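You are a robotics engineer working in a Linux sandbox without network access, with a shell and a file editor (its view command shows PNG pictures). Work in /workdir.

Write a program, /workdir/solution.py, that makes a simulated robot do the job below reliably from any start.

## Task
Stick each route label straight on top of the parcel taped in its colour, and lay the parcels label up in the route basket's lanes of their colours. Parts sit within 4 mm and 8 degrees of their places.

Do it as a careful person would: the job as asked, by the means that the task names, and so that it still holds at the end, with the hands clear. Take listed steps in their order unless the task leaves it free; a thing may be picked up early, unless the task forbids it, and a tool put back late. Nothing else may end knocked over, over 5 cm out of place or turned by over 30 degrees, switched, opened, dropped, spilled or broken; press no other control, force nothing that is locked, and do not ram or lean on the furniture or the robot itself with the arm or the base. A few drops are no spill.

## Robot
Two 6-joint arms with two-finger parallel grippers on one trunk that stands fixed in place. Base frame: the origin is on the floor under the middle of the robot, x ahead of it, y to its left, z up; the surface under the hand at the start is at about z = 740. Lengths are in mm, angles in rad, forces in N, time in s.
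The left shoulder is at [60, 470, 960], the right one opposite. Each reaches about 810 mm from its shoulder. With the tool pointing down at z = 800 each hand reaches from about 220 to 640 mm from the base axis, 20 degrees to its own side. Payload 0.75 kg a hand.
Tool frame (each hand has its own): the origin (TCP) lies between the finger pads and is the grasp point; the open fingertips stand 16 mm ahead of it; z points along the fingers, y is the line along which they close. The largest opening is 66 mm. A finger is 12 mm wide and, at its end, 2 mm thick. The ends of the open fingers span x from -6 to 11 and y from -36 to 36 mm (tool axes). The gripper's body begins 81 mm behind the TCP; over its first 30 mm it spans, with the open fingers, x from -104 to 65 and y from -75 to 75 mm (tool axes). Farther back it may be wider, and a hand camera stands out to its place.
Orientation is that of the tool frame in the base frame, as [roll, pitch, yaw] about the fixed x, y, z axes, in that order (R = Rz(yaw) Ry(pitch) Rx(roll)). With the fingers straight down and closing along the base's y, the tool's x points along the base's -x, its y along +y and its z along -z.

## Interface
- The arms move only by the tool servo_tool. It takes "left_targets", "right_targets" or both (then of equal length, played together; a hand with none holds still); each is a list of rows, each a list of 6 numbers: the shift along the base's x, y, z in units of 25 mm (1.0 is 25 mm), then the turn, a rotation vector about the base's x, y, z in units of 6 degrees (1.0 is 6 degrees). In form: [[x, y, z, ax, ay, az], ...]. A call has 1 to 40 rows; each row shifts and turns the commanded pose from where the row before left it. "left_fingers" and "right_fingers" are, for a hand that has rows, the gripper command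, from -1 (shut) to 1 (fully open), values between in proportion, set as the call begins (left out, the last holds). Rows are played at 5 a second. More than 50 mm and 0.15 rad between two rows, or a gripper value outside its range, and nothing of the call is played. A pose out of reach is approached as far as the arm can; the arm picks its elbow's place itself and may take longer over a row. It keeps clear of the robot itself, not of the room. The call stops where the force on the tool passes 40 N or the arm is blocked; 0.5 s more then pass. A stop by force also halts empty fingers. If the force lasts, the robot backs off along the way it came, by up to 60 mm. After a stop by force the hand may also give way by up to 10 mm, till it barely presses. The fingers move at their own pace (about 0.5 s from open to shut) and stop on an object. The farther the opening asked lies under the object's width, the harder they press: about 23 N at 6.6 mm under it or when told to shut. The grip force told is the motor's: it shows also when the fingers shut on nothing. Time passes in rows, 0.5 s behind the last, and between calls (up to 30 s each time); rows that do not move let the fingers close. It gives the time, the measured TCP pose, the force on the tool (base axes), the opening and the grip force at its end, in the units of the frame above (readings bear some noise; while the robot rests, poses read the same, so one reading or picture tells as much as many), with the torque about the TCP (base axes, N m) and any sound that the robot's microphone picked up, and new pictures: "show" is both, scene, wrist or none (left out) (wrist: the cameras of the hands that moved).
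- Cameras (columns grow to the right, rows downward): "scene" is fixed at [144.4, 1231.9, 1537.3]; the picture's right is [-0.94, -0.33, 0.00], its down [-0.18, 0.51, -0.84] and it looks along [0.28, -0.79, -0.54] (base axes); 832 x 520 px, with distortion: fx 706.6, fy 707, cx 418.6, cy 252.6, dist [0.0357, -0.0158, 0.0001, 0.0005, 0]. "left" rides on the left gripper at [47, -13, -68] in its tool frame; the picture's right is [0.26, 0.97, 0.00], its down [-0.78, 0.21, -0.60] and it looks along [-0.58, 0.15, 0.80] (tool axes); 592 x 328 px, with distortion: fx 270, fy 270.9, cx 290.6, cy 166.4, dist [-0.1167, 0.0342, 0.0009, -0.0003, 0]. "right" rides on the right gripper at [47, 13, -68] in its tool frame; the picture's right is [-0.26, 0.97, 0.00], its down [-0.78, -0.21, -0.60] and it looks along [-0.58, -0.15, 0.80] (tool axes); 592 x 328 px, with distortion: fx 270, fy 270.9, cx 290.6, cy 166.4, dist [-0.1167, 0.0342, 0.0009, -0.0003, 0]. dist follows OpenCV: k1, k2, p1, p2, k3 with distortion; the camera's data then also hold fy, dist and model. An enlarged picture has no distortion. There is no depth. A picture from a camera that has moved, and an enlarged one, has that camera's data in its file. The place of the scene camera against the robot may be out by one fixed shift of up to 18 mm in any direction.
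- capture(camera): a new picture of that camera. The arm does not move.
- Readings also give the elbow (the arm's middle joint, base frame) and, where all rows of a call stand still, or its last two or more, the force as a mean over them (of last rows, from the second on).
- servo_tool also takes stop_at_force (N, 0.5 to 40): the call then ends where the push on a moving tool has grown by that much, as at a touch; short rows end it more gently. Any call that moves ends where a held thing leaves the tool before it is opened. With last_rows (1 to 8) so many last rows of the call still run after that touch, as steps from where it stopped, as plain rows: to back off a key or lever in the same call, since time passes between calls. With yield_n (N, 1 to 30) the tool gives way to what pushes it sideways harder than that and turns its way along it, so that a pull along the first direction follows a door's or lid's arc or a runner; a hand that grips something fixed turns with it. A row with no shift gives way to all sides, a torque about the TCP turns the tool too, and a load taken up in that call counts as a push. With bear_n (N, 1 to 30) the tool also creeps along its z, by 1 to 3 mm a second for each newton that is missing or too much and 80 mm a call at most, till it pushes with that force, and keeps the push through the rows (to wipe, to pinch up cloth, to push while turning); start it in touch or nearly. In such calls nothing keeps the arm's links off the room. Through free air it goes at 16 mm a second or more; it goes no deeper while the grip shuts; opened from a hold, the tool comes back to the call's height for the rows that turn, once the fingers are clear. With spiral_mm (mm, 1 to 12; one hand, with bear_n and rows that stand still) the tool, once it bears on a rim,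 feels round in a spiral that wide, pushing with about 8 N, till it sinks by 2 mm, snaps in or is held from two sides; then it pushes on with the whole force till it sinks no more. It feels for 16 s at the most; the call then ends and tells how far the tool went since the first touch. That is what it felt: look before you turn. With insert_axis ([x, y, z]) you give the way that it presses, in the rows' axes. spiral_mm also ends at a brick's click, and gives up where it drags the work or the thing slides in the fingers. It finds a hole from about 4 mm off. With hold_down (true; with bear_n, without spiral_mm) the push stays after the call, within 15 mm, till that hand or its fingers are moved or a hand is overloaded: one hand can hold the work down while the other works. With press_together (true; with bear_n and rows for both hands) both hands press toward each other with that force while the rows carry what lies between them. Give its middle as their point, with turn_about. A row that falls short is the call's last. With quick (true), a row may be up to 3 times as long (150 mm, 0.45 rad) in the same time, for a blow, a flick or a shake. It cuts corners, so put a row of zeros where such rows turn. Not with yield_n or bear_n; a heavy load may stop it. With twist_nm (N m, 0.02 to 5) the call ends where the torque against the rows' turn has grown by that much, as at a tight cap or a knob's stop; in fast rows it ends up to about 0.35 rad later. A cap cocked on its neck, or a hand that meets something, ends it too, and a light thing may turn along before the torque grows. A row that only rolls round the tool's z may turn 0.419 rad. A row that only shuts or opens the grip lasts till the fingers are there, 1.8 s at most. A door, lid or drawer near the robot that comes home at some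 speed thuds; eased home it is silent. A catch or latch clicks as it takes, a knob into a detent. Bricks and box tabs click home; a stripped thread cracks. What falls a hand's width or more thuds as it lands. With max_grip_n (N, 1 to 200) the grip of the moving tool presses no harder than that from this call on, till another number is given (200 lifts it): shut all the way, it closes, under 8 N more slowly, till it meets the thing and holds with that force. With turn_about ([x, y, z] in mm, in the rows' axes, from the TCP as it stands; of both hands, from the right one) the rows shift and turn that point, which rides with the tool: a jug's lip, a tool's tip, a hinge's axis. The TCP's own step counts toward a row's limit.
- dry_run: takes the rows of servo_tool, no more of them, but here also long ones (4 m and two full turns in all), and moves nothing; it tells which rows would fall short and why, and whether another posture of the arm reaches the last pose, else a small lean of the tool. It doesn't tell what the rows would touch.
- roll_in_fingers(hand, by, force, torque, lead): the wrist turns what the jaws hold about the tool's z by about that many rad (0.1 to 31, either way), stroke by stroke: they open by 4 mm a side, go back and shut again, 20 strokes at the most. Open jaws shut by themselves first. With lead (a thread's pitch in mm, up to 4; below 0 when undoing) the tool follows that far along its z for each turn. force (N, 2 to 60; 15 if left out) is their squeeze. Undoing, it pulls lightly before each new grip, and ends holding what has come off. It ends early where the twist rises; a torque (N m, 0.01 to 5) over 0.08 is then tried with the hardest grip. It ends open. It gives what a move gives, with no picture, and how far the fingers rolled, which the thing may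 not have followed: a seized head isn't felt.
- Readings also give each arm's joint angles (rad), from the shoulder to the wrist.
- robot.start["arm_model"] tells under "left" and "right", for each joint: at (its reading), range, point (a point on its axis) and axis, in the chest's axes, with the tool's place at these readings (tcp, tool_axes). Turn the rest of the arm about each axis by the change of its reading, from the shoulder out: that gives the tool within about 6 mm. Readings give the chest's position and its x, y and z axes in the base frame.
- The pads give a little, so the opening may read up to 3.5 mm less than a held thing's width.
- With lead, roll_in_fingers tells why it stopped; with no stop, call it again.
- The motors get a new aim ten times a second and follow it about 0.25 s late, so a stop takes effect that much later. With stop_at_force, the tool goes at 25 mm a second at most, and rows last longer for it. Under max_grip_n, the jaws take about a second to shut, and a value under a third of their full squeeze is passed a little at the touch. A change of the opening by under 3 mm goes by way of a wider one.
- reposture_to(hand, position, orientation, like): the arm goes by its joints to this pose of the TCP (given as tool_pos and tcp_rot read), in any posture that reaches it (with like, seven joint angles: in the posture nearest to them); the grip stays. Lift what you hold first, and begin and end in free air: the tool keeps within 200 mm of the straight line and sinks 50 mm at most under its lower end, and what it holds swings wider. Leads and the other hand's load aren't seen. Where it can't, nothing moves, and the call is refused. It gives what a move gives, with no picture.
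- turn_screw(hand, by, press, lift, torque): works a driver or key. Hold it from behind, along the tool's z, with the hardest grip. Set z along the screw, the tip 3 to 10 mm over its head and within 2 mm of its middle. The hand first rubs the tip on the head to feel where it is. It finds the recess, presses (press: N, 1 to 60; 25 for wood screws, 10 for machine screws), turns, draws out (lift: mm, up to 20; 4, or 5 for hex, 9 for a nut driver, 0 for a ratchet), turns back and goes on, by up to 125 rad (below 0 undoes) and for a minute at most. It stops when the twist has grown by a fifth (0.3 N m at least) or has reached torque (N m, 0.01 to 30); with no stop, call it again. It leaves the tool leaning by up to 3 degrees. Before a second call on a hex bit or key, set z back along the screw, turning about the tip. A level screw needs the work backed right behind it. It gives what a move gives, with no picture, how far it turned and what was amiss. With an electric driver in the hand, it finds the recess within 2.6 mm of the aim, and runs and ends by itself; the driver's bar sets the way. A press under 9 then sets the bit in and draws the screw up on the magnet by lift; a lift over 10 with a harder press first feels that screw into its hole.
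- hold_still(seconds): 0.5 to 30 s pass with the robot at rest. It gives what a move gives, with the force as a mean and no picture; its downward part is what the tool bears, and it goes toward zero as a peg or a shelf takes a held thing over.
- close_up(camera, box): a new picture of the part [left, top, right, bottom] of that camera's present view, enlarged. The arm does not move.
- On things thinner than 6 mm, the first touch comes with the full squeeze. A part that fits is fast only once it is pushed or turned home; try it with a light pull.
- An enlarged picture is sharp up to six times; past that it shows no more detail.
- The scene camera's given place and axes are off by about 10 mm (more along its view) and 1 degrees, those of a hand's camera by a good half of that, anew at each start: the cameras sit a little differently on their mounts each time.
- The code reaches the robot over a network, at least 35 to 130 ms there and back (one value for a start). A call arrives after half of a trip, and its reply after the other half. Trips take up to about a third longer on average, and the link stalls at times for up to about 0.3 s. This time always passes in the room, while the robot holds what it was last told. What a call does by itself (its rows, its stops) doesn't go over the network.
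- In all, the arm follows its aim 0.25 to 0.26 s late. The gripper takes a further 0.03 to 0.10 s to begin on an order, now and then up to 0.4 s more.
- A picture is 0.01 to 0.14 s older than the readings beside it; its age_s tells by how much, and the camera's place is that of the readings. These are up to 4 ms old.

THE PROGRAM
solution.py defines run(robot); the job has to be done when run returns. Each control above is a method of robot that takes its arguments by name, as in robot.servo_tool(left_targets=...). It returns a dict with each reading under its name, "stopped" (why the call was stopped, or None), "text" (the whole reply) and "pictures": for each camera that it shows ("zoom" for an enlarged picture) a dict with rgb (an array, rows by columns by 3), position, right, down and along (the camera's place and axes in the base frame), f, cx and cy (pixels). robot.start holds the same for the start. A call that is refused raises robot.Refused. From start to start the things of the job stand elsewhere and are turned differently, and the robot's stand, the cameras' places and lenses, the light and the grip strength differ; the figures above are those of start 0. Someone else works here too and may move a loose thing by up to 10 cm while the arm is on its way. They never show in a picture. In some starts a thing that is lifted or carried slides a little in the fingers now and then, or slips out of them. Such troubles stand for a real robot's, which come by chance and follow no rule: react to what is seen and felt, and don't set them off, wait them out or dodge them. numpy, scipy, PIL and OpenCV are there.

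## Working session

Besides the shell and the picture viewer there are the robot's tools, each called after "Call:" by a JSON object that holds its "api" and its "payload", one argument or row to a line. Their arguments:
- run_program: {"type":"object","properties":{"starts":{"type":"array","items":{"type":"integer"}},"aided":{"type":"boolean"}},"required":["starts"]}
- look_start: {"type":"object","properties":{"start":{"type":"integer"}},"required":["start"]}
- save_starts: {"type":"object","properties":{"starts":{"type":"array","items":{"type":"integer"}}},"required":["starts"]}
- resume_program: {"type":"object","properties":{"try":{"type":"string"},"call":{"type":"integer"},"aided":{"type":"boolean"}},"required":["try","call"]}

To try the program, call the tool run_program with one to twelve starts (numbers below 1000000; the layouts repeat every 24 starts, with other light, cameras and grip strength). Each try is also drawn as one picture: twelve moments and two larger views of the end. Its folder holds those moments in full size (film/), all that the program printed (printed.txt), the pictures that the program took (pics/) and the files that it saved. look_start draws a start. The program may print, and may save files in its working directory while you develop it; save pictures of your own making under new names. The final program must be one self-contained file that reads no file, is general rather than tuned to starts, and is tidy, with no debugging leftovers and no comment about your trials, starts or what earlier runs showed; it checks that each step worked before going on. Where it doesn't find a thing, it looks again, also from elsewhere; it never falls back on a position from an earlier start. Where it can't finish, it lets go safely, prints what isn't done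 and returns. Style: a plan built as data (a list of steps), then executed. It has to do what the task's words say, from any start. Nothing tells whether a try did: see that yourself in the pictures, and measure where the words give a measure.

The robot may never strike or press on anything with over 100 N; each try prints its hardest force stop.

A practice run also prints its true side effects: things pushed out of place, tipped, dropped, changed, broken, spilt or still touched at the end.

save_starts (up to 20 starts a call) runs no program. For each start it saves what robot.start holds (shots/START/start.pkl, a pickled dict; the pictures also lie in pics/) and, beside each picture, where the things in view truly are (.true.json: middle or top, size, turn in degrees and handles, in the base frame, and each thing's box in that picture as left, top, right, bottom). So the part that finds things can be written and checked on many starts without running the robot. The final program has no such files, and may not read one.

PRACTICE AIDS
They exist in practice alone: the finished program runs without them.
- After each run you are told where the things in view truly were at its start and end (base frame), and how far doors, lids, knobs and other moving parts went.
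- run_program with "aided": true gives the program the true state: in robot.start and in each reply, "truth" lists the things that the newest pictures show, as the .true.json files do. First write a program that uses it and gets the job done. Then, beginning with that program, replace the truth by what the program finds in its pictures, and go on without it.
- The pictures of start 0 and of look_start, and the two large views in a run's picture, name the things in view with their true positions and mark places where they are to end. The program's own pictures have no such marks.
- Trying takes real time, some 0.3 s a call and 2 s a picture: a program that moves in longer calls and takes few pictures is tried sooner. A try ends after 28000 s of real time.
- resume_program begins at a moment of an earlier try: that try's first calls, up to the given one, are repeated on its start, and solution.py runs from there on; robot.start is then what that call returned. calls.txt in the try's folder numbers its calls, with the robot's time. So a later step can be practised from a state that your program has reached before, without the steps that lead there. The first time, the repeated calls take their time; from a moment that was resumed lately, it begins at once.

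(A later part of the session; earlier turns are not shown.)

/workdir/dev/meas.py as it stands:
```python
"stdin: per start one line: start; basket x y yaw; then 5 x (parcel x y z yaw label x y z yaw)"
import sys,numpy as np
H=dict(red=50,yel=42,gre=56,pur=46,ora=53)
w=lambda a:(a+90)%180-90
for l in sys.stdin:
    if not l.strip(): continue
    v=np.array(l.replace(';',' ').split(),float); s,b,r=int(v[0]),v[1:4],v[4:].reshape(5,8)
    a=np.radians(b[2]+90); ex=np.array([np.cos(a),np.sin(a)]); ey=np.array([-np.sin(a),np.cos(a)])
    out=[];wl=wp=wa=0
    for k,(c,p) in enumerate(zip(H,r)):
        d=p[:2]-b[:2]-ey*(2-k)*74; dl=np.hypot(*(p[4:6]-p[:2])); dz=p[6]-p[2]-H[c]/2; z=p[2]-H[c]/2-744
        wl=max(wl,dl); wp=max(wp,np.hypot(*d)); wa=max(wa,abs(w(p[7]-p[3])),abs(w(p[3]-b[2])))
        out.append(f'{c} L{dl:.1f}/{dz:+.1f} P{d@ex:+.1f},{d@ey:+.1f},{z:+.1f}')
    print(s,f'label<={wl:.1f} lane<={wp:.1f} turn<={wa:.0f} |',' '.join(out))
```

Call:
{"api": "run_program", "payload": {
  "starts": [119,120,122,124,126,129,130,132,134,136,137,140]
}}

```text
start 119: the program ran to its end; ended at 918 s after 669 calls; force stops 0; side effects: none; picture: runs/045_start119/film.png
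truly, at the start (base frame, mm): route basket middle [543.0, 270.0, 787.0], turned -84.0 degrees; red-taped parcel middle [409.0, -49.0, 765.0], turned -98.0 degrees; red route label middle [513.0, -69.0, 815.0], turned -86.0 degrees; yellow-taped parcel middle [386.0, 549.0, 761.0], turned -174.0 degrees; yellow route label middle [525.0, -251.0, 815.0], turned -86.0 degrees; green-taped parcel middle [288.0, 102.0, 768.0], turned 169.0 degrees; green route label middle [509.0, -8.0, 815.0], turned -86.0 degrees; purple-taped parcel middle [387.0, 214.0, 763.0], turned 4.0 degrees; purple route label middle [521.0, -191.0, 815.0], turned -86.0 degrees; orange-taped parcel middle [350.0, 350.0, 766.0], turned -106.0 degrees; orange route label middle [517.0, -130.0, 815.0], turned -86.0 degrees; label dispenser middle [552.0, -127.0, 777.0], turned -86.0 degrees
truly, at the end (base frame, mm): route basket middle [543.0, 270.0, 787.0], turned -84.0 degrees; red-taped parcel middle [527.0, 417.0, 769.0], turned 96.0 degrees; red route label middle [527.0, 418.0, 794.0], turned -83.0 degrees; yellow-taped parcel middle [535.0, 343.0, 765.0], turned 96.0 degrees; yellow route label middle [534.0, 345.0, 786.0], turned -83.0 degrees; green-taped parcel middle [544.0, 269.0, 772.0], turned 97.0 degrees; green route label middle [543.0, 267.0, 800.0], turned -83.0 degrees; purple-taped parcel middle [550.0, 195.0, 767.0], turned -84.0 degrees; purple route label middle [551.0, 194.0, 790.0], turned -84.0 degrees; orange-taped parcel middle [558.0, 124.0, 770.0], turned 96.0 degrees; orange route label middle [559.0, 122.0, 797.0], turned -83.0 degrees; plaster box middle [505.0, 680.0, 751.0], turned 5.0 degrees; label dispenser middle [553.0, -127.0, 777.0], turned -86.0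 degrees; track roller middle [525.0, -535.0, 762.0], turned 90.0 degrees; leaflet middle [799.0, 204.0, 873.0], turned -86.0 degrees; hand cream box middle [355.0, 680.0, 753.0], turned -4.0 degrees
truly, parts that move: brown folding box inner wall turns from 90 (shut) to 0 (open) degrees: -0 at the start, -0 to -0 on the way, -0 at the end; brown folding box wall top turns from 90 (shut) to 0 (open) degrees: -0 at the start, -0 to -0 on the way, -0 at the end; brown folding box front wall turns from 90 (shut) to 0 (open) degrees: -0 at the start, -0 to -0 on the way, -0 at the end; brown folding box left front ear turns from 90 (shut) to 0 (open) degrees: -0 at the start, -0 to -0 on the way, -0 at the end
fetch ('yellow',) L5: the yellow has been moved
fetch ('yellow',) L14: the yellow has been moved
wall 1430 red yel gre pur ora

start 120: the program ran to its end; ended at 1068 s after 750 calls; force stops 0; side effects: none; picture: runs/045_start120/film.png
truly, at the start (base frame, mm): route basket middle [578.0, 290.0, 787.0], turned -79.0 degrees; red-taped parcel middle [313.0, 69.0, 765.0], turned 88.0 degrees; red route label middle [560.0, -48.0, 815.0], turned -102.0 degrees; yellow-taped parcel middle [310.0, 530.0, 761.0], turned 43.0 degrees; yellow route label middle [523.0, -227.0, 815.0], turned -102.0 degrees; green-taped parcel middle [367.0, -174.0, 768.0], turned -104.0 degrees; green route label middle [573.0, 11.0, 815.0], turned -102.0 degrees; purple-taped parcel middle [341.0, 264.0, 763.0], turned 124.0 degrees; purple route label middle [535.0, -168.0, 815.0], turned -102.0 degrees; orange-taped parcel middle [344.0, 396.0, 766.0], turned -75.0 degrees; orange route label middle [548.0, -108.0, 815.0], turned -102.0 degrees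; label dispenser middle [582.0, -115.0, 777.0], turned -102.0 degrees
truly, at the end (base frame, mm): route basket middle [578.0, 290.0, 787.0], turned -79.0 degrees; red-taped parcel middle [549.0, 435.0, 769.0], turned -79.0 degrees; red route label middle [549.0, 436.0, 794.0], turned -80.0 degrees; yellow-taped parcel middle [564.0, 363.0, 765.0], turned -79.0 degrees; yellow route label middle [564.0, 363.0, 786.0], turned -79.0 degrees; green-taped parcel middle [577.0, 290.0, 772.0], turned 101.0 degrees; green route label middle [576.0, 290.0, 800.0], turned -78.0 degrees; purple-taped parcel middle [591.0, 218.0, 767.0], turned 101.0 degrees; purple route label middle [592.0, 218.0, 790.0], turned -79.0 degrees; orange-taped parcel middle [606.0, 145.0, 770.0], turned -79.0 degrees; orange route label middle [606.0, 144.0, 797.0], turned -80.0 degrees; leaflet middle [807.0, 213.0, 873.0], turned -90.0 degrees; track roller middle [525.0, -535.0, 762.0], turned 90.0 degrees; label dispenser middle [583.0, -115.0, 777.0], turned -102.0 degrees; track roller middle [525.0, -578.0, 762.0], turned 90.0 degrees; brake roller middle [525.0, -615.0, 762.0], turned 90.0 degrees
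truly, parts that move: brown folding box inner wall turns from 90 (shut) to 0 (open) degrees: -0 at the start, -0 to -0 on the way, -0 at the end
stick ('green',) L153: the green has been moved
wall 1636 red yel gre pur ora

start 122: the program ran to its end; ended at 1016 s after 722 calls; force stops 0; side effects: none; picture: runs/045_start122/film.png
truly, at the start (base frame, mm): route basket middle [561.0, 411.0, 787.0], turned 99.0 degrees; red-taped parcel middle [320.0, 277.0, 765.0], turned -62.0 degrees; red route label middle [520.0, -29.0, 815.0], turned -97.0 degrees; yellow-taped parcel middle [350.0, 611.0, 761.0], turned -23.0 degrees; yellow route label middle [499.0, -211.0, 815.0], turned -97.0 degrees; green-taped parcel middle [358.0, 72.0, 768.0], turned 112.0 degrees; green route label middle [527.0, 32.0, 815.0], turned -97.0 degrees; purple-taped parcel middle [542.0, 134.0, 763.0], turned -83.0 degrees; purple route label middle [506.0, -150.0, 815.0], turned -97.0 degrees; orange-taped parcel middle [375.0, 434.0, 766.0], turned 85.0 degrees; orange route label middle [513.0, -90.0, 815.0], turned -97.0 degrees; track roller middle [525.0, -657.0, 762.0], turned 90.0 degrees; track roller middle [525.0, -614.0, 762.0], turned 90.0 degrees; brake roller middle [525.0, -565.0, 762.0], turned 90.0 degrees; roller rest middle [525.0, -568.0, 746.0], turned -90.0 degrees; track roller middle [525.0, -528.0, 762.0], turned 90.0 degrees
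truly, at the end (base frame, mm): route basket middle [561.0, 411.0, 787.0], turned 99.0 degrees; red-taped parcel middle [585.0, 265.0, 769.0], turned 99.0 degrees; red route label middle [585.0, 266.0, 794.0], turned 99.0 degrees; yellow-taped parcel middle [574.0, 339.0, 765.0], turned 100.0 degrees; yellow route label middle [574.0, 339.0, 786.0], turned 99.0 degrees; green-taped parcel middle [563.0, 411.0, 772.0], turned -81.0 degrees; green route label middle [562.0, 410.0, 800.0], turned 99.0 degrees; purple-taped parcel middle [550.0, 484.0, 767.0], turned 99.0 degrees; purple route label middle [549.0, 484.0, 790.0], turned 99.0 degrees; orange-taped parcel middle [539.0, 558.0, 770.0], turned 99.0 degrees; orange route label middle [539.0, 558.0, 797.0], turned 99.0 degrees; plaster box middle [505.0, 730.0, 751.0], turned 5.0 degrees; hand cream box middle [355.0, 730.0, 753.0], turned -5.0 degrees; track roller middle [525.0, -485.0, 762.0], turned 90.0 degrees; label dispenser middle [549.0, -94.0, 777.0], turned -97.0 degrees; brown folding box inner wall middle [430.0, 836.0, 741.0], turned to -0.0 degrees (shut 90.0, open 0.0)
truly, parts that move: brown folding box left front ear turns from 90 (shut) to 0 (open) degrees: -0 at the start, -0 to -0 on the way, -0 at the end; brown folding box left side turns from 90 (shut) to 0 (open) degrees: -0 at the start, -0 to -0 on the way, -0 at the end; brown folding box inner wall turns from 90 (shut) to 0 (open) degrees: -0 at the start, -0 to -0 on the way, -0 at the end; brown folding box wall top turns from 90 (shut) to 0 (open) degrees: -0 at the start, -0 to -0 on the way, -0 at the end; brown folding box right front ear turns from 90 (shut) to 0 (open) degrees: -0 at the start, -0 to -0 on the way, -0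 at the end
fetch ('green',) L10: the green parcel slipped out
wall 1508 red yel gre pur ora

start 124: the program ran to its end; ended at 1057 s after 766 calls; force stops 0; side effects: none; picture: runs/045_start124/film.png
truly, at the start (base frame, mm): route basket middle [559.0, 297.0, 787.0], turned 71.0 degrees; red-taped parcel middle [427.0, -5.0, 765.0], turned 95.0 degrees; red route label middle [560.0, -72.0, 815.0], turned -82.0 degrees; yellow-taped parcel middle [330.0, 439.0, 761.0], turned 143.0 degrees; yellow route label middle [585.0, -253.0, 815.0], turned -82.0 degrees; green-taped parcel middle [379.0, -200.0, 768.0], turned -84.0 degrees; green route label middle [552.0, -11.0, 815.0], turned -82.0 degrees; purple-taped parcel middle [318.0, 137.0, 763.0], turned -69.0 degrees; purple route label middle [577.0, -193.0, 815.0], turned -82.0 degrees; orange-taped parcel middle [335.0, 269.0, 766.0], turned -102.0 degrees; orange route label middle [569.0, -132.0, 815.0], turned -82.0 degrees; label dispenser middle [603.0, -127.0, 777.0], turned -82.0 degrees
truly, at the end (base frame, mm): route basket middle [559.0, 297.0, 787.0], turned 71.0 degrees; red-taped parcel middle [511.0, 157.0, 769.0], turned -109.0 degrees; red route label middle [512.0, 157.0, 794.0], turned 71.0 degrees; yellow-taped parcel middle [536.0, 226.0, 765.0], turned -110.0 degrees; yellow route label middle [537.0, 225.0, 786.0], turned 70.0 degrees; green-taped parcel middle [560.0, 297.0, 772.0], turned 71.0 degrees; green route label middle [559.0, 297.0, 800.0], turned 71.0 degrees; purple-taped parcel middle [585.0, 367.0, 767.0], turned 71.0 degrees; purple route label middle [585.0, 367.0, 790.0], turned 70.0 degrees; orange-taped parcel middle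 [608.0, 438.0, 770.0], turned -109.0 degrees; orange route label middle [609.0, 439.0, 797.0], turned 71.0 degrees; leaflet middle [816.0, 98.0, 873.0], turned -91.0 degrees; plaster box middle [505.0, 580.0, 751.0], turned 5.0 degrees; label dispenser middle [607.0, -126.0, 777.0], turned -83.0 degrees; hand cream box middle [355.0, 580.0, 753.0], turned -4.0 degrees
truly, parts that move: brown folding box left side turns from 90 (shut) to 0 (open) degrees: -0 at the start, -0 to -0 on the way, -0 at the end; brown folding box left back ear turns from 90 (shut) to 0 (open) degrees: 0 at the start, 0 to 0 on the way, 0 at the end; brown folding box front wall turns from 90 (shut) to 0 (open) degrees: -0 at the start, -0 to -0 on the way, -0 at the end; brown folding box left front ear turns from 90 (shut) to 0 (open) degrees: -0 at the start, -0 to -0 on the way, -0 at the end; brown folding box inner wall turns from 90 (shut) to 0 (open) degrees: -0 at the start, -0 to -0 on the way, -0 at the end; brown folding box wall top turns from 90 (shut) to 0 (open) degrees: -0 at the start, -0 to -0 on the way, -0 at the end; brown folding box right front ear turns from 90 (shut) to 0 (open) degrees: -0 at the start, -0 to -0 on the way, -0 at the end
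file ('purple',) L33: the purple parcel slipped out
file ('green',) L172: the green parcel slipped out
wall 1561 red yel gre pur ora

start 126: the program ran to its end; ended at 949 s after 682 calls; force stops 0; side effects: none; picture: runs/045_start126/film.png
truly, at the start (base frame, mm): route basket middle [506.0, 315.0, 787.0], turned -94.0 degrees; red-taped parcel middle [340.0, 108.0, 765.0], turned -167.0 degrees; red route label middle [540.0, -56.0, 815.0], turned -107.0 degrees; yellow-taped parcel middle [332.0, 514.0, 761.0], turned -164.0 degrees; yellow route label middle [486.0, -230.0, 815.0], turned -107.0 degrees; green-taped parcel middle [386.0, -29.0, 768.0], turned -32.0 degrees; green route label middle [558.0, 3.0, 815.0], turned -107.0 degrees; purple-taped parcel middle [317.0, 234.0, 763.0], turned -120.0 degrees; purple route label middle [504.0, -172.0, 815.0], turned -107.0 degrees; orange-taped parcel middle [324.0, 378.0, 766.0], turned 71.0 degrees; orange route label middle [522.0, -114.0, 815.0], turned -107.0 degrees; label dispenser middle [555.0, -124.0, 777.0], turned -107.0 degrees
truly, at the end (base frame, mm): route basket middle [506.0, 315.0, 787.0], turned -94.0 degrees; red-taped parcel middle [516.0, 462.0, 769.0], turned 87.0 degrees; red route label middle [515.0, 462.0, 794.0], turned -93.0 degrees; yellow-taped parcel middle [511.0, 388.0, 765.0], turned 86.0 degrees; yellow route label middle [510.0, 389.0, 786.0], turned -94.0 degrees; green-taped parcel middle [506.0, 314.0, 772.0], turned -93.0 degrees; green route label middle [506.0, 313.0, 800.0], turned -93.0 degrees; purple-taped parcel middle [501.0, 242.0, 767.0], turned 86.0 degrees; purple route label middle [501.0, 241.0, 790.0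], turned -93.0 degrees; orange-taped parcel middle [497.0, 167.0, 770.0], turned -93.0 degrees; orange route label middle [498.0, 166.0, 797.0], turned -93.0 degrees; leaflet middle [781.0, 264.0, 873.0], turned -89.0 degrees; label dispenser middle [556.0, -124.0, 777.0], turned -107.0 degrees; track roller middle [525.0, -535.0, 762.0], turned 90.0 degrees; track roller middle [525.0, -578.0, 762.0], turned 90.0 degrees; plaster box middle [505.0, 680.0, 751.0], turned 5.0 degrees
truly, parts that move: brown folding box inner wall turns from 90 (shut) to 0 (open) degrees: -0 at the start, -0 to -0 on the way, -0 at the end; brown folding box wall top turns from 90 (shut) to 0 (open) degrees: -0 at the start, -0 to -0 on the way, -0 at the end; brown folding box left front ear turns from 90 (shut) to 0 (open) degrees: -0 at the start, -0 to -0 on the way, -0 at the end
wall 1388 red yel gre pur ora

start 129: the program ran to its end; ended at 965 s after 701 calls; force stops 0; side effects: none; picture: runs/045_start129/film.png
truly, at the start (base frame, mm): route basket middle [608.0, 366.0, 787.0], turned -107.0 degrees; red-taped parcel middle [383.0, -20.0, 765.0], turned 3.0 degrees; red route label middle [517.0, -17.0, 815.0], turned -107.0 degrees; yellow-taped parcel middle [425.0, 574.0, 761.0], turned -6.0 degrees; yellow route label middle [463.0, -192.0, 815.0], turned -107.0 degrees; green-taped parcel middle [346.0, 166.0, 768.0], turned 31.0 degrees; green route label middle [535.0, 41.0, 815.0], turned -107.0 degrees; purple-taped parcel middle [420.0, 307.0, 763.0], turned 11.0 degrees; purple route label middle [481.0, -134.0, 815.0], turned -107.0 degrees; orange-taped parcel middle [387.0, 431.0, 766.0], turned -107.0 degrees; orange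 route label middle [499.0, -76.0, 815.0], turned -107.0 degrees; label dispenser middle [532.0, -86.0, 777.0], turned -107.0 degrees
truly, at the end (base frame, mm): route basket middle [608.0, 366.0, 787.0], turned -107.0 degrees; red-taped parcel middle [650.0, 508.0, 769.0], turned -107.0 degrees; red route label middle [650.0, 509.0, 794.0], turned -106.0 degrees; yellow-taped parcel middle [629.0, 437.0, 765.0], turned -107.0 degrees; yellow route label middle [630.0, 436.0, 786.0], turned -107.0 degrees; green-taped parcel middle [607.0, 366.0, 772.0], turned -107.0 degrees; green route label middle [607.0, 368.0, 800.0], turned -106.0 degrees; purple-taped parcel middle [585.0, 296.0, 767.0], turned -107.0 degrees; purple route label middle [585.0, 296.0, 790.0], turned -106.0 degrees; orange-taped parcel middle [566.0, 224.0, 770.0], turned 73.0 degrees; orange route label middle [566.0, 224.0, 797.0], turned -106.0 degrees; leaflet middle [869.0, 250.0, 873.0], turned -90.0 degrees; label dispenser middle [533.0, -86.0, 777.0], turned -107.0 degrees; track roller middle [575.0, -484.0, 762.0], turned 90.0 degrees; track roller middle [575.0, -527.0, 762.0], turned 90.0 degrees; brake roller middle [575.0, -565.0, 762.0], turned 90.0 degrees
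truly, parts that move: brown folding box inner wall turns from 90 (shut) to 0 (open) degrees: -0 at the start, -0 to -0 on the way, -0 at the end; brown folding box wall top turns from 90 (shut) to 0 (open) degrees: -0 at the start, -0 to -0 on the way, -0 at the end; brown folding box front wall turns from 90 (shut) to 0 (open) degrees: -0 at the start, -0 to -0 on the way, -0 at the end
file ('yellow',) L63: the yellow parcel slipped out
fetch ('orange',) L110: the orange parcel slipped out
wall 1397 red yel gre pur ora

start 130: the program ran to its end; ended at 1005 s after 704 calls; force stops 0; side effects: none; picture: runs/045_start130/film.png
truly, at the start (base frame, mm): route basket middle [550.0, 348.0, 787.0], turned 82.0 degrees; red-taped parcel middle [318.0, -60.0, 765.0], turned -84.0 degrees; red route label middle [558.0, -23.0, 815.0], turned -100.0 degrees; yellow-taped parcel middle [354.0, 481.0, 761.0], turned -56.0 degrees; yellow route label middle [527.0, -203.0, 815.0], turned -100.0 degrees; green-taped parcel middle [335.0, 53.0, 768.0], turned -174.0 degrees; green route label middle [569.0, 37.0, 815.0], turned -100.0 degrees; purple-taped parcel middle [341.0, 185.0, 763.0], turned -10.0 degrees; purple route label middle [537.0, -143.0, 815.0], turned -100.0 degrees; orange-taped parcel middle [315.0, 304.0, 766.0], turned -91.0 degrees; orange route label middle [548.0, -83.0, 815.0], turned -100.0 degrees; label dispenser middle [582.0, -89.0, 777.0], turned -100.0 degrees
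truly, at the end (base frame, mm): route basket middle [550.0, 348.0, 787.0], turned 82.0 degrees; red-taped parcel middle [529.0, 202.0, 769.0], turned -98.0 degrees; red route label middle [529.0, 203.0, 794.0], turned 82.0 degrees; yellow-taped parcel middle [539.0, 275.0, 765.0], turned 82.0 degrees; yellow route label middle [541.0, 276.0, 786.0], turned 82.0 degrees; green-taped parcel middle [551.0, 349.0, 772.0], turned -96.0 degrees; green route label middle [551.0, 349.0, 800.0], turned 84.0 degrees; purple-taped parcel middle [560.0, 422.0, 767.0], turned 82.0 degrees; purple route label middle [560.0, 421.0, 790.0], turned 82.0 degrees; orange-taped parcel middle [570.0, 495.0, 770.0], turned 82.0 degrees; orange route label middle [571.0, 494.0, 797.0], turned 82.0 degrees; leaflet middle [801.0, 179.0, 873.0], turned -87.0 degrees; track roller middle [525.0, -485.0, 762.0], turned 90.0 degrees; track roller middle [525.0, -528.0, 762.0], turned 90.0 degrees; label dispenser middle [584.0, -89.0, 777.0], turned -100.0 degrees; brake roller middle [525.0, -565.0, 762.0], turned 90.0 degrees
truly, parts that move: brown folding box left front ear turns from 90 (shut) to 0 (open) degrees: -0 at the start, -0 to -0 on the way, -0 at the end; brown folding box left side turns from 90 (shut) to 0 (open) degrees: -0 at the start, -0 to -0 on the way, -0 at the end; brown folding box inner wall turns from 90 (shut) to 0 (open) degrees: -0 at the start, -0 to -0 on the way, -0 at the end; brown folding box wall top turns from 90 (shut) to 0 (open) degrees: -0 at the start, -0 to -0 on the way, -0 at the end
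wall 1521 red yel gre pur ora

start 132: the program ran to its end; ended at 980 s after 697 calls; force stops 0; side effects: none; picture: runs/045_start132/film.png
truly, at the start (base frame, mm): route basket middle [530.0, 306.0, 787.0], turned 91.0 degrees; red-taped parcel middle [315.0, 132.0, 765.0], turned -62.0 degrees; red route label middle [497.0, -31.0, 815.0], turned -94.0 degrees; yellow-taped parcel middle [278.0, 445.0, 761.0], turned -84.0 degrees; yellow route label middle [483.0, -213.0, 815.0], turned -94.0 degrees; green-taped parcel middle [343.0, -44.0, 768.0], turned -96.0 degrees; green route label middle [501.0, 30.0, 815.0], turned -94.0 degrees; purple-taped parcel middle [358.0, 236.0, 763.0], turned -93.0 degrees; purple route label middle [487.0, -152.0, 815.0], turned -94.0 degrees; orange-taped parcel middle [358.0, 346.0, 766.0], turned -71.0 degrees; orange route label middle [492.0, -92.0, 815.0], turned -94.0 degrees; label dispenser middle [527.0, -94.0, 777.0], turned -94.0 degrees
truly, at the end (base frame, mm): route basket middle [530.0, 306.0, 787.0], turned 91.0 degrees; red-taped parcel middle [532.0, 158.0, 769.0], turned 91.0 degrees; red route label middle [533.0, 158.0, 794.0], turned 91.0 degrees; yellow-taped parcel middle [532.0, 232.0, 765.0], turned 91.0 degrees; yellow route label middle [531.0, 233.0, 786.0], turned 91.0 degrees; green-taped parcel middle [530.0, 305.0, 772.0], turned -89.0 degrees; green route label middle [531.0, 304.0, 800.0], turned 92.0 degrees; purple-taped parcel middle [531.0, 381.0, 767.0], turned -89.0 degrees; purple route label middle [531.0, 381.0, 790.0], turned 91.0 degrees; orange-taped parcel middle [530.0, 455.0, 770.0], turned 91.0 degrees; orange route label middle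 [531.0, 454.0, 797.0], turned 91.0 degrees; leaflet middle [749.0, 166.0, 873.0], turned -89.0 degrees; label dispenser middle [528.0, -94.0, 777.0], turned -94.0 degrees; track roller middle [475.0, -585.0, 762.0], turned 90.0 degrees; plaster box middle [455.0, 630.0, 751.0], turned 5.0 degrees; track roller middle [475.0, -628.0, 762.0], turned 90.0 degrees
truly, parts that move: brown folding box inner wall turns from 90 (shut) to 0 (open) degrees: -0 at the start, -0 to -0 on the way, -0 at the end; brown folding box wall top turns from 90 (shut) to 0 (open) degrees: -0 at the start, -0 to -0 on the way, -0 at the end
wall 1471 red yel gre pur ora

start 134: the program ran to its end; ended at 1017 s after 706 calls; force stops 0; side effects: none; picture: runs/045_start134/film.png
truly, at the start (base frame, mm): route basket middle [613.0, 279.0, 787.0], turned -106.0 degrees; red-taped parcel middle [356.0, -99.0, 765.0], turned 153.0 degrees; red route label middle [544.0, -95.0, 815.0], turned -110.0 degrees; yellow-taped parcel middle [343.0, 132.0, 761.0], turned -75.0 degrees; yellow route label middle [482.0, -267.0, 815.0], turned -110.0 degrees; green-taped parcel middle [359.0, 27.0, 768.0], turned -109.0 degrees; green route label middle [565.0, -38.0, 815.0], turned -110.0 degrees; purple-taped parcel middle [384.0, 239.0, 763.0], turned -113.0 degrees; purple route label middle [502.0, -210.0, 815.0], turned -110.0 degrees; orange-taped parcel middle [390.0, 387.0, 766.0], turned -64.0 degrees; orange route label middle [523.0, -153.0, 815.0], turned -110.0 degrees; label dispenser middle [556.0, -164.0, 777.0], turned -110.0 degrees
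truly, at the end (base frame, mm): route basket middle [614.0, 278.0, 787.0], turned -106.0 degrees; red-taped parcel middle [654.0, 421.0, 769.0], turned 74.0 degrees; red route label middle [653.0, 422.0, 794.0], turned -106.0 degrees; yellow-taped parcel middle [632.0, 351.0, 765.0], turned 74.0 degrees; yellow route label middle [633.0, 351.0, 786.0], turned -105.0 degrees; green-taped parcel middle [614.0, 277.0, 772.0], turned 75.0 degrees; green route label middle [613.0, 278.0, 800.0], turned -105.0 degrees; purple-taped parcel middle [596.0, 207.0, 767.0], turned 73.0 degrees; purple route label middle [594.0, 209.0, 790.0], turned -107.0 degrees; orange-taped parcel middle [575.0, 134.0, 770.0], turned -105.0 degrees; orange route label middle [574.0, 134.0, 797.0], turned -105.0 degrees; plaster box middle [555.0, 630.0, 751.0], turned 5.0 degrees; label dispenser middle [557.0, -164.0, 777.0], turned -110.0 degrees; leaflet middle [861.0, 155.0, 873.0], turned -90.0 degrees; hand cream box middle [405.0, 630.0, 753.0], turned -5.0 degrees; brown folding box inner wall middle [480.0, 736.0, 741.0], turned to -0.0 degrees (shut 90.0, open 0.0)
truly, parts that move: brown folding box inner wall turns from 90 (shut) to 0 (open) degrees: -0 at the start, -0 to -0 on the way, -0 at the end; brown folding box wall top turns from 90 (shut) to 0 (open) degrees: -0 at the start, -0 to -0 on the way, -0 at the end
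file ('orange',) L97: the left camera does not see the orange where it was
wall 1588 red yel gre pur ora

start 136: the program ran to its end; ended at 1112 s after 759 calls; force stops 0; side effects: none; picture: runs/045_start136/film.png
truly, at the start (base frame, mm): route basket middle [624.0, 400.0, 787.0], turned 83.0 degrees; red-taped parcel middle [398.0, 101.0, 765.0], turned 10.0 degrees; red route label middle [539.0, -85.0, 815.0], turned -84.0 degrees; yellow-taped parcel middle [435.0, 582.0, 761.0], turned 107.0 degrees; yellow route label middle [559.0, -267.0, 815.0], turned -84.0 degrees; green-taped parcel middle [696.0, 107.0, 768.0], turned 179.0 degrees; green route label middle [533.0, -25.0, 815.0], turned -84.0 degrees; purple-taped parcel middle [344.0, 269.0, 763.0], turned 52.0 degrees; purple route label middle [553.0, -207.0, 815.0], turned -84.0 degrees; orange-taped parcel middle [359.0, 397.0, 766.0], turned 66.0 degrees; orange route label middle [546.0, -146.0, 815.0], turned -84.0 degrees; track roller middle [575.0, -707.0, 762.0], turned 90.0 degrees; track roller middle [575.0, -664.0, 762.0], turned 90.0 degrees; brake roller middle [575.0, -615.0, 762.0], turned 90.0 degrees; roller rest middle [575.0, -618.0, 746.0], turned -90.0 degrees; track roller middle [575.0, -578.0, 762.0], turned 90.0 degrees
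truly, at the end (base frame, mm): route basket middle [624.0, 400.0, 787.0], turned 83.0 degrees; red-taped parcel middle [606.0, 254.0, 769.0], turned 82.0 degrees; red route label middle [607.0, 253.0, 794.0], turned 82.0 degrees; yellow-taped parcel middle [614.0, 325.0, 765.0], turned -97.0 degrees; yellow route label middle [615.0, 326.0, 786.0], turned 82.0 degrees; green-taped parcel middle [624.0, 400.0, 772.0], turned 82.0 degrees; green route label middle [624.0, 400.0, 800.0], turned 82.0 degrees; purple-taped parcel middle [634.0, 473.0, 767.0], turned 83.0 degrees; purple route label middle [634.0, 473.0, 790.0], turned 82.0 degrees; orange-taped parcel middle [644.0, 547.0, 770.0], turned 83.0 degrees; orange route label middle [644.0, 548.0, 797.0], turned 82.0 degrees; leaflet middle [855.0, 212.0, 873.0], turned -93.0 degrees; plaster box middle [555.0, 680.0, 751.0], turned 5.0 degrees; label dispenser middle [583.0, -142.0, 777.0], turned -84.0 degrees; track roller middle [575.0, -535.0, 762.0], turned 90.0 degrees; hand cream box middle [405.0, 680.0, 753.0], turned -5.0 degrees
truly, parts that move: brown folding box left front ear turns from 90 (shut) to 0 (open) degrees: -0 at the start, -0 to -0 on the way, -0 at the end; brown folding box inner wall turns from 90 (shut) to 0 (open) degrees: -0 at the start, -0 to -0 on the way, -0 at the end; brown folding box wall top turns from 90 (shut) to 0 (open) degrees: -0 at the start, -0 to -0 on the way, -0 at the end; brown folding box front wall turns from 90 (shut) to 0 (open) degrees: -0 at the start, -0 to -0 on the way, -0 at the end
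wall 1580 red yel gre pur ora

start 137: the program ran to its end; ended at 1071 s after 785 calls; force stops 0; side effects: none; picture: runs/045_start137/film.png
truly, at the start (base frame, mm): route basket middle [562.0, 254.0, 787.0], turned 75.0 degrees; red-taped parcel middle [381.0, -59.0, 765.0], turned 169.0 degrees; red route label middle [553.0, -116.0, 815.0], turned -81.0 degrees; yellow-taped parcel middle [300.0, 491.0, 761.0], turned 20.0 degrees; yellow route label middle [581.0, -296.0, 815.0], turned -81.0 degrees; green-taped parcel middle [472.0, -94.0, 768.0], turned 171.0 degrees; green route label middle [544.0, -55.0, 815.0], turned -81.0 degrees; purple-taped parcel middle [338.0, 212.0, 763.0], turned -62.0 degrees; purple route label middle [572.0, -236.0, 815.0], turned -81.0 degrees; orange-taped parcel middle [339.0, 345.0, 766.0], turned -91.0 degrees; orange route label middle [563.0, -176.0, 815.0], turned -81.0 degrees; label dispenser middle [597.0, -171.0, 777.0], turned -81.0 degrees
truly, at the end (base frame, mm): route basket middle [562.0, 254.0, 787.0], turned 75.0 degrees; red-taped parcel middle [523.0, 110.0, 769.0], turned -105.0 degrees; red route label middle [523.0, 110.0, 794.0], turned 75.0 degrees; yellow-taped parcel middle [545.0, 181.0, 765.0], turned 75.0 degrees; yellow route label middle [543.0, 181.0, 786.0], turned 75.0 degrees; green-taped parcel middle [561.0, 254.0, 772.0], turned -105.0 degrees; green route label middle [561.0, 254.0, 800.0], turned 75.0 degrees; purple-taped parcel middle [582.0, 325.0, 767.0], turned 75.0 degrees; purple route label middle [583.0, 325.0, 790.0], turned 75.0 degrees; orange-taped parcel middle [600.0, 397.0, 770.0], turned -105.0 degrees; orange route label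 middle [600.0, 397.0, 797.0], turned 75.0 degrees; leaflet middle [819.0, 150.0, 873.0], turned -90.0 degrees; label dispenser middle [599.0, -170.0, 777.0], turned -81.0 degrees; track roller middle [525.0, -585.0, 762.0], turned 90.0 degrees; plaster box middle [505.0, 630.0, 751.0], turned 5.0 degrees; track roller middle [525.0, -628.0, 762.0], turned 90.0 degrees
truly, parts that move: brown folding box left front ear turns from 90 (shut) to 0 (open) degrees: -0 at the start, -0 to -0 on the way, -0 at the end; brown folding box left side turns from 90 (shut) to 0 (open) degrees: -0 at the start, -0 to -0 on the way, -0 at the end; brown folding box inner wall turns from 90 (shut) to 0 (open) degrees: -0 at the start, -0 to -0 on the way, -0 at the end; brown folding box wall top turns from 90 (shut) to 0 (open) degrees: -0 at the start, -0 to -0 on the way, -0 at the end
file ('orange',) L133: the orange parcel slipped out
file ('green',) L173: the green parcel slipped out
wall 1581 red yel gre pur ora

start 140: the program ran to its end; ended at 994 s after 737 calls; force stops 0; side effects: none; picture: runs/045_start140/film.png
truly, at the start (base frame, mm): route basket middle [557.0, 294.0, 787.0], turned -95.0 degrees; red-taped parcel middle [328.0, 131.0, 765.0], turned -79.0 degrees; red route label middle [398.0, -52.0, 815.0], turned -84.0 degrees; yellow-taped parcel middle [359.0, 487.0, 761.0], turned 156.0 degrees; yellow route label middle [415.0, -234.0, 815.0], turned -84.0 degrees; green-taped parcel middle [314.0, 17.0, 768.0], turned 178.0 degrees; green route label middle [392.0, 9.0, 815.0], turned -84.0 degrees; purple-taped parcel middle [349.0, 226.0, 763.0], turned -104.0 degrees; purple route label middle [409.0, -173.0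, 815.0], turned -84.0 degrees; orange-taped parcel middle [345.0, 360.0, 766.0], turned -100.0 degrees; orange route label middle [404.0, -112.0, 815.0], turned -84.0 degrees; label dispenser middle [438.0, -109.0, 777.0], turned -84.0 degrees
truly, at the end (base frame, mm): route basket middle [557.0, 294.0, 787.0], turned -95.0 degrees; red-taped parcel middle [572.0, 441.0, 769.0], turned -95.0 degrees; red route label middle [572.0, 440.0, 794.0], turned -96.0 degrees; yellow-taped parcel middle [565.0, 368.0, 765.0], turned 84.0 degrees; yellow route label middle [566.0, 368.0, 786.0], turned -96.0 degrees; green-taped parcel middle [558.0, 294.0, 772.0], turned 85.0 degrees; green route label middle [558.0, 293.0, 800.0], turned -95.0 degrees; purple-taped parcel middle [550.0, 219.0, 767.0], turned 85.0 degrees; purple route label middle [550.0, 218.0, 790.0], turned -96.0 degrees; orange-taped parcel middle [543.0, 147.0, 770.0], turned -96.0 degrees; orange route label middle [543.0, 146.0, 797.0], turned -96.0 degrees; label dispenser middle [439.0, -109.0, 777.0], turned -84.0 degrees; leaflet middle [794.0, 100.0, 873.0], turned -92.0 degrees; track roller middle [525.0, -535.0, 762.0], turned 90.0 degrees; track roller middle [525.0, -578.0, 762.0], turned 90.0 degrees; brake roller middle [525.0, -615.0, 762.0], turned 90.0 degrees
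truly, parts that move: brown folding box inner wall turns from 90 (shut) to 0 (open) degrees: -0 at the start, -0 to -0 on the way, -0 at the end; brown folding box wall top turns from 90 (shut) to 0 (open) degrees: -0 at the start, -0 to -0 on the way, -0 at the end
stick ('green',) L159: the green parcel is no longer under its label
wall 1535 red yel gre pur ora
```

```bash
cd /workdir; python3 dev/meas.py <<'E' | cut -d'|' -f1
119; 543 270 -84; 527 417 769 96 527 418 794 -83; 535 343 765 96 534 345 786 -83; 544 269 772 97 543 267 800 -83; 550 195 767 -84 551 194 790 -84; 558 124 770 96 559 122 797 -83
120; 578 290 -79; 549 435 769 -79 549 436 794 -80; 564 363 765 -79 564 363 786 -79; 577 290 772 101 576 290 800 -78; 591 218 767 101 592 218 790 -79; 606 145 770 -79 606 144 797 -80
122; 561 411 99; 585 265 769 99 585 266 794 99; 574 339 765 100 574 339 786 99; 563 411 772 -81 562 410 800 99; 550 484 767 99 549 484 790 99; 539 558 770 99 539 558 797 99
124; 559 297 71; 511 157 769 -109 512 157 794 71; 536 226 765 -110 537 225 786 70; 560 297 772 71 559 297 800 71; 585 367 767 71 585 367 790 70; 608 438 770 -109 609 439 797 71
126; 506 315 -94; 516 462 769 87 515 462 794 -93; 511 388 765 86 510 389 786 -94; 506 314 772 -93 506 313 800 -93; 501 242 767 86 501 241 790 -93; 497 167 770 -93 498 166 797 -93
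129; 608 366 -107; 650 508 769 -107 650 509 794 -106; 629 437 765 -107 630 436 786 -107; 607 366 772 -107 607 368 800 -106; 585 296 767 -107 585 296 790 -106; 566 224 770 73 566 224 797 -106
130; 550 348 82; 529 202 769 -98 529 203 794 82; 539 275 765 82 541 276 786 82; 551 349 772 -96 551 349 800 84; 560 422 767 82 560 421 790 82; 570 495 770 82 571 494 797 82
132; 530 306 91; 532 158 769 91 533 158 794 91; 532 232 765 91 531 233 786 91; 530 305 772 -89 531 304 800 92; 531 381 767 -89 531 381 790 91; 530 455 770 91 531 454 797 91
134; 614 278 -106; 654 421 769 74 653 422 794 -106; 632 351 765 74 633 351 786 -105; 614 277 772 75 613 278 800 -105; 596 207 767 73 594 209 790 -107; 575 134 770 -105 574 134 797 -105
136; 624 400 83; 606 254 769 82 607 253 794 82; 614 325 765 -97 615 326 786 82; 624 400 772 82 624 400 800 82; 634 473 767 83 634 473 790 82; 644 547 770 83 644 548 797 82
137; 562 254 75; 523 110 769 -105 523 110 794 75; 545 181 765 75 543 181 786 75; 561 254 772 -105 561 254 800 75; 582 325 767 75 583 325 790 75; 600 397 770 -105 600 397 797 75
140; 557 294 -95; 572 441 769 -95 572 440 794 -96; 565 368 765 84 566 368 786 -96; 558 294 772 85 558 293 800 -95; 550 219 767 85 550 218 790 -96; 543 147 770 -96 543 146 797 -96
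E
python3 dev/lab.py 045 | head -4 | cut -c1-170; head -34 runs/045_start119/log.txt | grep -v settle | cut -c1-200; echo; grep -B9 -A6 '^!!' runs/045_start134/log.txt | cut -c1-170
```

```text
119 label<=2.2 lane<=1.6 turn<=1 
120 label<=1.0 lane<=1.3 turn<=1 
122 label<=1.4 lane<=2.0 turn<=1 
124 label<=1.4 lane<=1.9 turn<=1 
126 label<=1.4 lane<=1.4 turn<=1 
129 label<=2.0 lane<=1.6 turn<=1 
130 label<=2.2 lane<=1.4 turn<=2 
132 label<=1.4 lane<=2.8 turn<=1 
134 label<=2.8 lane<=3.0 turn<=1 
136 label<=1.4 lane<=2.0 turn<=1 
137 label<=2.0 lane<=2.6 turn<=0 
140 label<=1.0 lane<=2.1 turn<=1 
60 mean [-0.02 -0.08  0.08] sd [0.66 0.9  0.43] r pct [0.9 1.5 1.8 2.6]
045_start119 yel [-1.   2.4  0.7] [-1.2  2.3  0.9] miss [ 0.2 -1.2] [0.2 0.9] [-1.6  0.8] [-1.5  3.3] fol [-0.7 -0.1 -0.1]
045_start129 gre [-1.   2.2  0.3] [-1.1  1.9  0.6] miss [0.1 0.5] [-0.9  0.7] [-1.1  1.4] [-2.   2.3] fol [-1.4  0.7 -0.3]
045_start136 ora [ 0.9 -1.  -1.6] [-0. -2. -0.] miss [ 1.6 -4.2] [ 0.2 -0.8] [-0.2 -0.7] [-1.   1.1] fol [ 0.4 -0.5  0.2]
== survey t 0.0 c 0 wall 0
 L1 c3 scene missed [] err [ 2.9 -0.9  4.2  0.1  0.7  0.2] bas:412/443~0.91 dis:322/322~1.00 red:115/115~1.00 yel:118/119~0.99 gre:139/139~1.00 pur:123/123~1.00 ora:118/125~0.86
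 L2 c5 left missed [] err [ 0.   0.  -2.   1.9 -0.8  0.9] bas:355/357~1.00 yel:80/119~0.61
 map-truth 
== order t 8.8 c 5 wall 44
['yellow', 'purple', 'orange', 'green', 'red']
== fetch yellow t 8.8 c 5 wall 178
 L3 c6 scene missed [] err [16.  -6.   3.6  0.1  0.7  0.2] bas:319/337~0.88 dis:62/62~1.00 yel:118/119~0.99 pur:74/74~1.00 ora:118/125~0.86
 L4 c12 left missed [] err [ 2.   2.6 -0.1  1.8  0.5  0.6] yel:87/98~0.86
 L5 c15 left missed [] err [2.  2.6 0.3 1.5 0.4 0.6] yel:73/76~0.96
!! fetch yellow Trouble('the yellow has been moved') 
== recover t 53.2 c 15 wall 221
 L6 c21 scene missed [] err [14.  -7.1  5.   0.2  0.7  0.3] bas:192/213~0.88 dis:321/322~1.00 red:62/62~1.00 yel:53/103~0.50
== fetch yellow t 58.1 c 21 wall 228
 L7 c22 scene missed [] err [13.4 -7.4  5.6  0.2  0.7  0.4] bas:190/211~0.88 dis:321/322~1.00 red:63/66~0.94 yel:54/103~0.51
 L8 c25 left missed [] err [14.6  3.4  0.   1.7 -0.1  1.3] yel:86/111~0.73
 L9 c28 left missed [] err [14.6  3.9  0.1  1.1  0.3  1.4] yel:81/95~0.83
 L10 c36 left missed [] err [14.6  3.4  0.   1.7 -0.1  1.3] 
 L11 c38 left missed [] err [14.6  3.4  0.   1.7 -0.1  1.3] 
 L12 c40 left missed [] err [14.6  3.4  0.   1.7 -0.1  1.3] 
 L13 c42 left missed [] err [14.6  3.4  0.   1.7 -0.1  1.3] 
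 L14 c46 left missed [] err [-1.9 -2.6 -0.3  1.  -1.   1.1] bas:63/74~0.79 red:37/37~1.00 yel:88/88~1.00 gre:51/52~0.92
!! fetch yellow Trouble('the yellow has been moved') 
== recover t 88.4 c 46 wall 274
 L15 c53 scene missed [] err [14.3 -7.4  3.7  0.2  0.6  0.2] bas:328/357~0.87 dis:27/29~0.93 gre:43/47~0.91 ora:118/125~0.86
== fetch yellow t 97.5 c 53 wall 285
 L16 c54 scene missed [] err [14.5 -7.3  2.5  0.2  0.6  0.2] bas:332/361~0.87 dis:23/26~0.88 gre:42/48~0.85 ora:118/125~0.86
== peel yellow t 97.5 c 54 wall 290
 L17 c58 right missed [] err [-6.2  2.8  6.9 -0.3 -1.5 -0.3] dis:53/65~0.97 yel:54/54~1.00
 L18 c60 right missed [] err [-6.   1.3  6.  -0.4 -1.6 -0.3] dis:33/44~0.93 yel:54/54~1.00
 L19 c62 right missed [] err [-6.1  1.3  5.7 -0.6 -1.6 -0.2] dis:38/50~0.94 yel:51/51~1.00

   label on parcel [1.4 0.1] -1.5 m54/54 p60/62 true None
 L93 c353 left missed [] err [ 0.7  3.7  4.8 -3.3  3.2 -0.2] ora:119/140~0.75
   label on parcel [ 1.3 -0. ] -1.4 m54/54 p58/58 true None
 L94 c360 left missed [] err [-0.5  4.1  4.  -3.8  1.9 -0.5] ora:125/147~0.74
   label on parcel [ 0.9 -1.1] 0.3 m73/82 p62/65 true None
== file orange t 550.0 c 360 wall 933
 L95 c366 left missed [] err [-6.6 -2.5  2.2 -1.9 -1.1 -1.5] bas:131/135~0.99 pur:72/89~0.67 ora:70/79~0.74 dis:54/55~0.96 gre:19/19~1.00
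 L96 c368 left missed [] err [-5.9 -3.7  1.5 -1.4 -1.  -1.5] bas:114/120~0.99 pur:49/68~0.55 ora:23/23~1.00
 L97 c372 left missed ['orange'] err [-8.  -0.5  1.3 -1.8  0.1 -1.5] bas:39/39~1.00 ora:23/23~1.00 gre:61/72~0.76
!! file orange Trouble('the left camera does not see the orange where it was') 
== recover t 565.2 c 372 wall 953
 L98 c378 scene missed [] err [ 5.4 -4.2 -9.3  0.8  0.3 -0.2] bas:346/361~0.92 yel:131/156~0.78 pur:116/124~0.79 ora:21/26~0.57 dis:221/233~0.95 red:122/125~0.97 gre:137/
== file orange t 580.3 c 378 wall 966
 L99 c382 left missed [] err [-5.9 -3.2  2.  -1.7 -0.8 -1.4] bas:129/134~0.99 pur:64/84~0.59 ora:71/82~0.70 dis:52/54~0.91 gre:19/19~1.00
 L100 c384 left missed [] err [-5.3 -3.9  1.8 -1.2 -0.9 -1.4] bas:110/117~0.99 pur:45/62~0.56 ora:24/24~1.00
 L101 c388 left missed [] err [-7.   0.4  1.1 -2.   0.1 -1.6] bas:39/39~1.00 ora:105/137~0.63 gre:70/81~0.86
```

```bash
cd /workdir; ls; cat dev/b.sh; wc -l src/*; diff -rq src tmp/src_045
```

```text
dev
pics
runs
shots
solution.py
src
start0
tmp
#!/bin/bash
# b.sh [experiment]: build solution.py
cd /workdir; for f in src/[a-z]_*.py; do cat $f; echo; echo; done | cat -s > /tmp/core.py
python3 - "$@" <<'P'
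import sys,re,glob
s="\n\n\n".join(open(f).read().strip("\n") for f in sorted(glob.glob('/workdir/src/[a-z]_*.py')))+"\n"
if sys.argv[1:]: s+=open('/workdir/dev/hook.py').read()+open(f'/workdir/dev/{sys.argv[1]}.py').read()
compile(s,'s','exec'); open('/workdir/solution.py','w').write(s); print(len(s.splitlines()),'lines')
P
  152 src/a_geom.py
  306 src/b_vision.py
  174 src/c_models.py
   80 src/d_find.py
  461 src/e_hands.py
  627 src/f_job.py
   48 src/g_run.py
 1848 total
```

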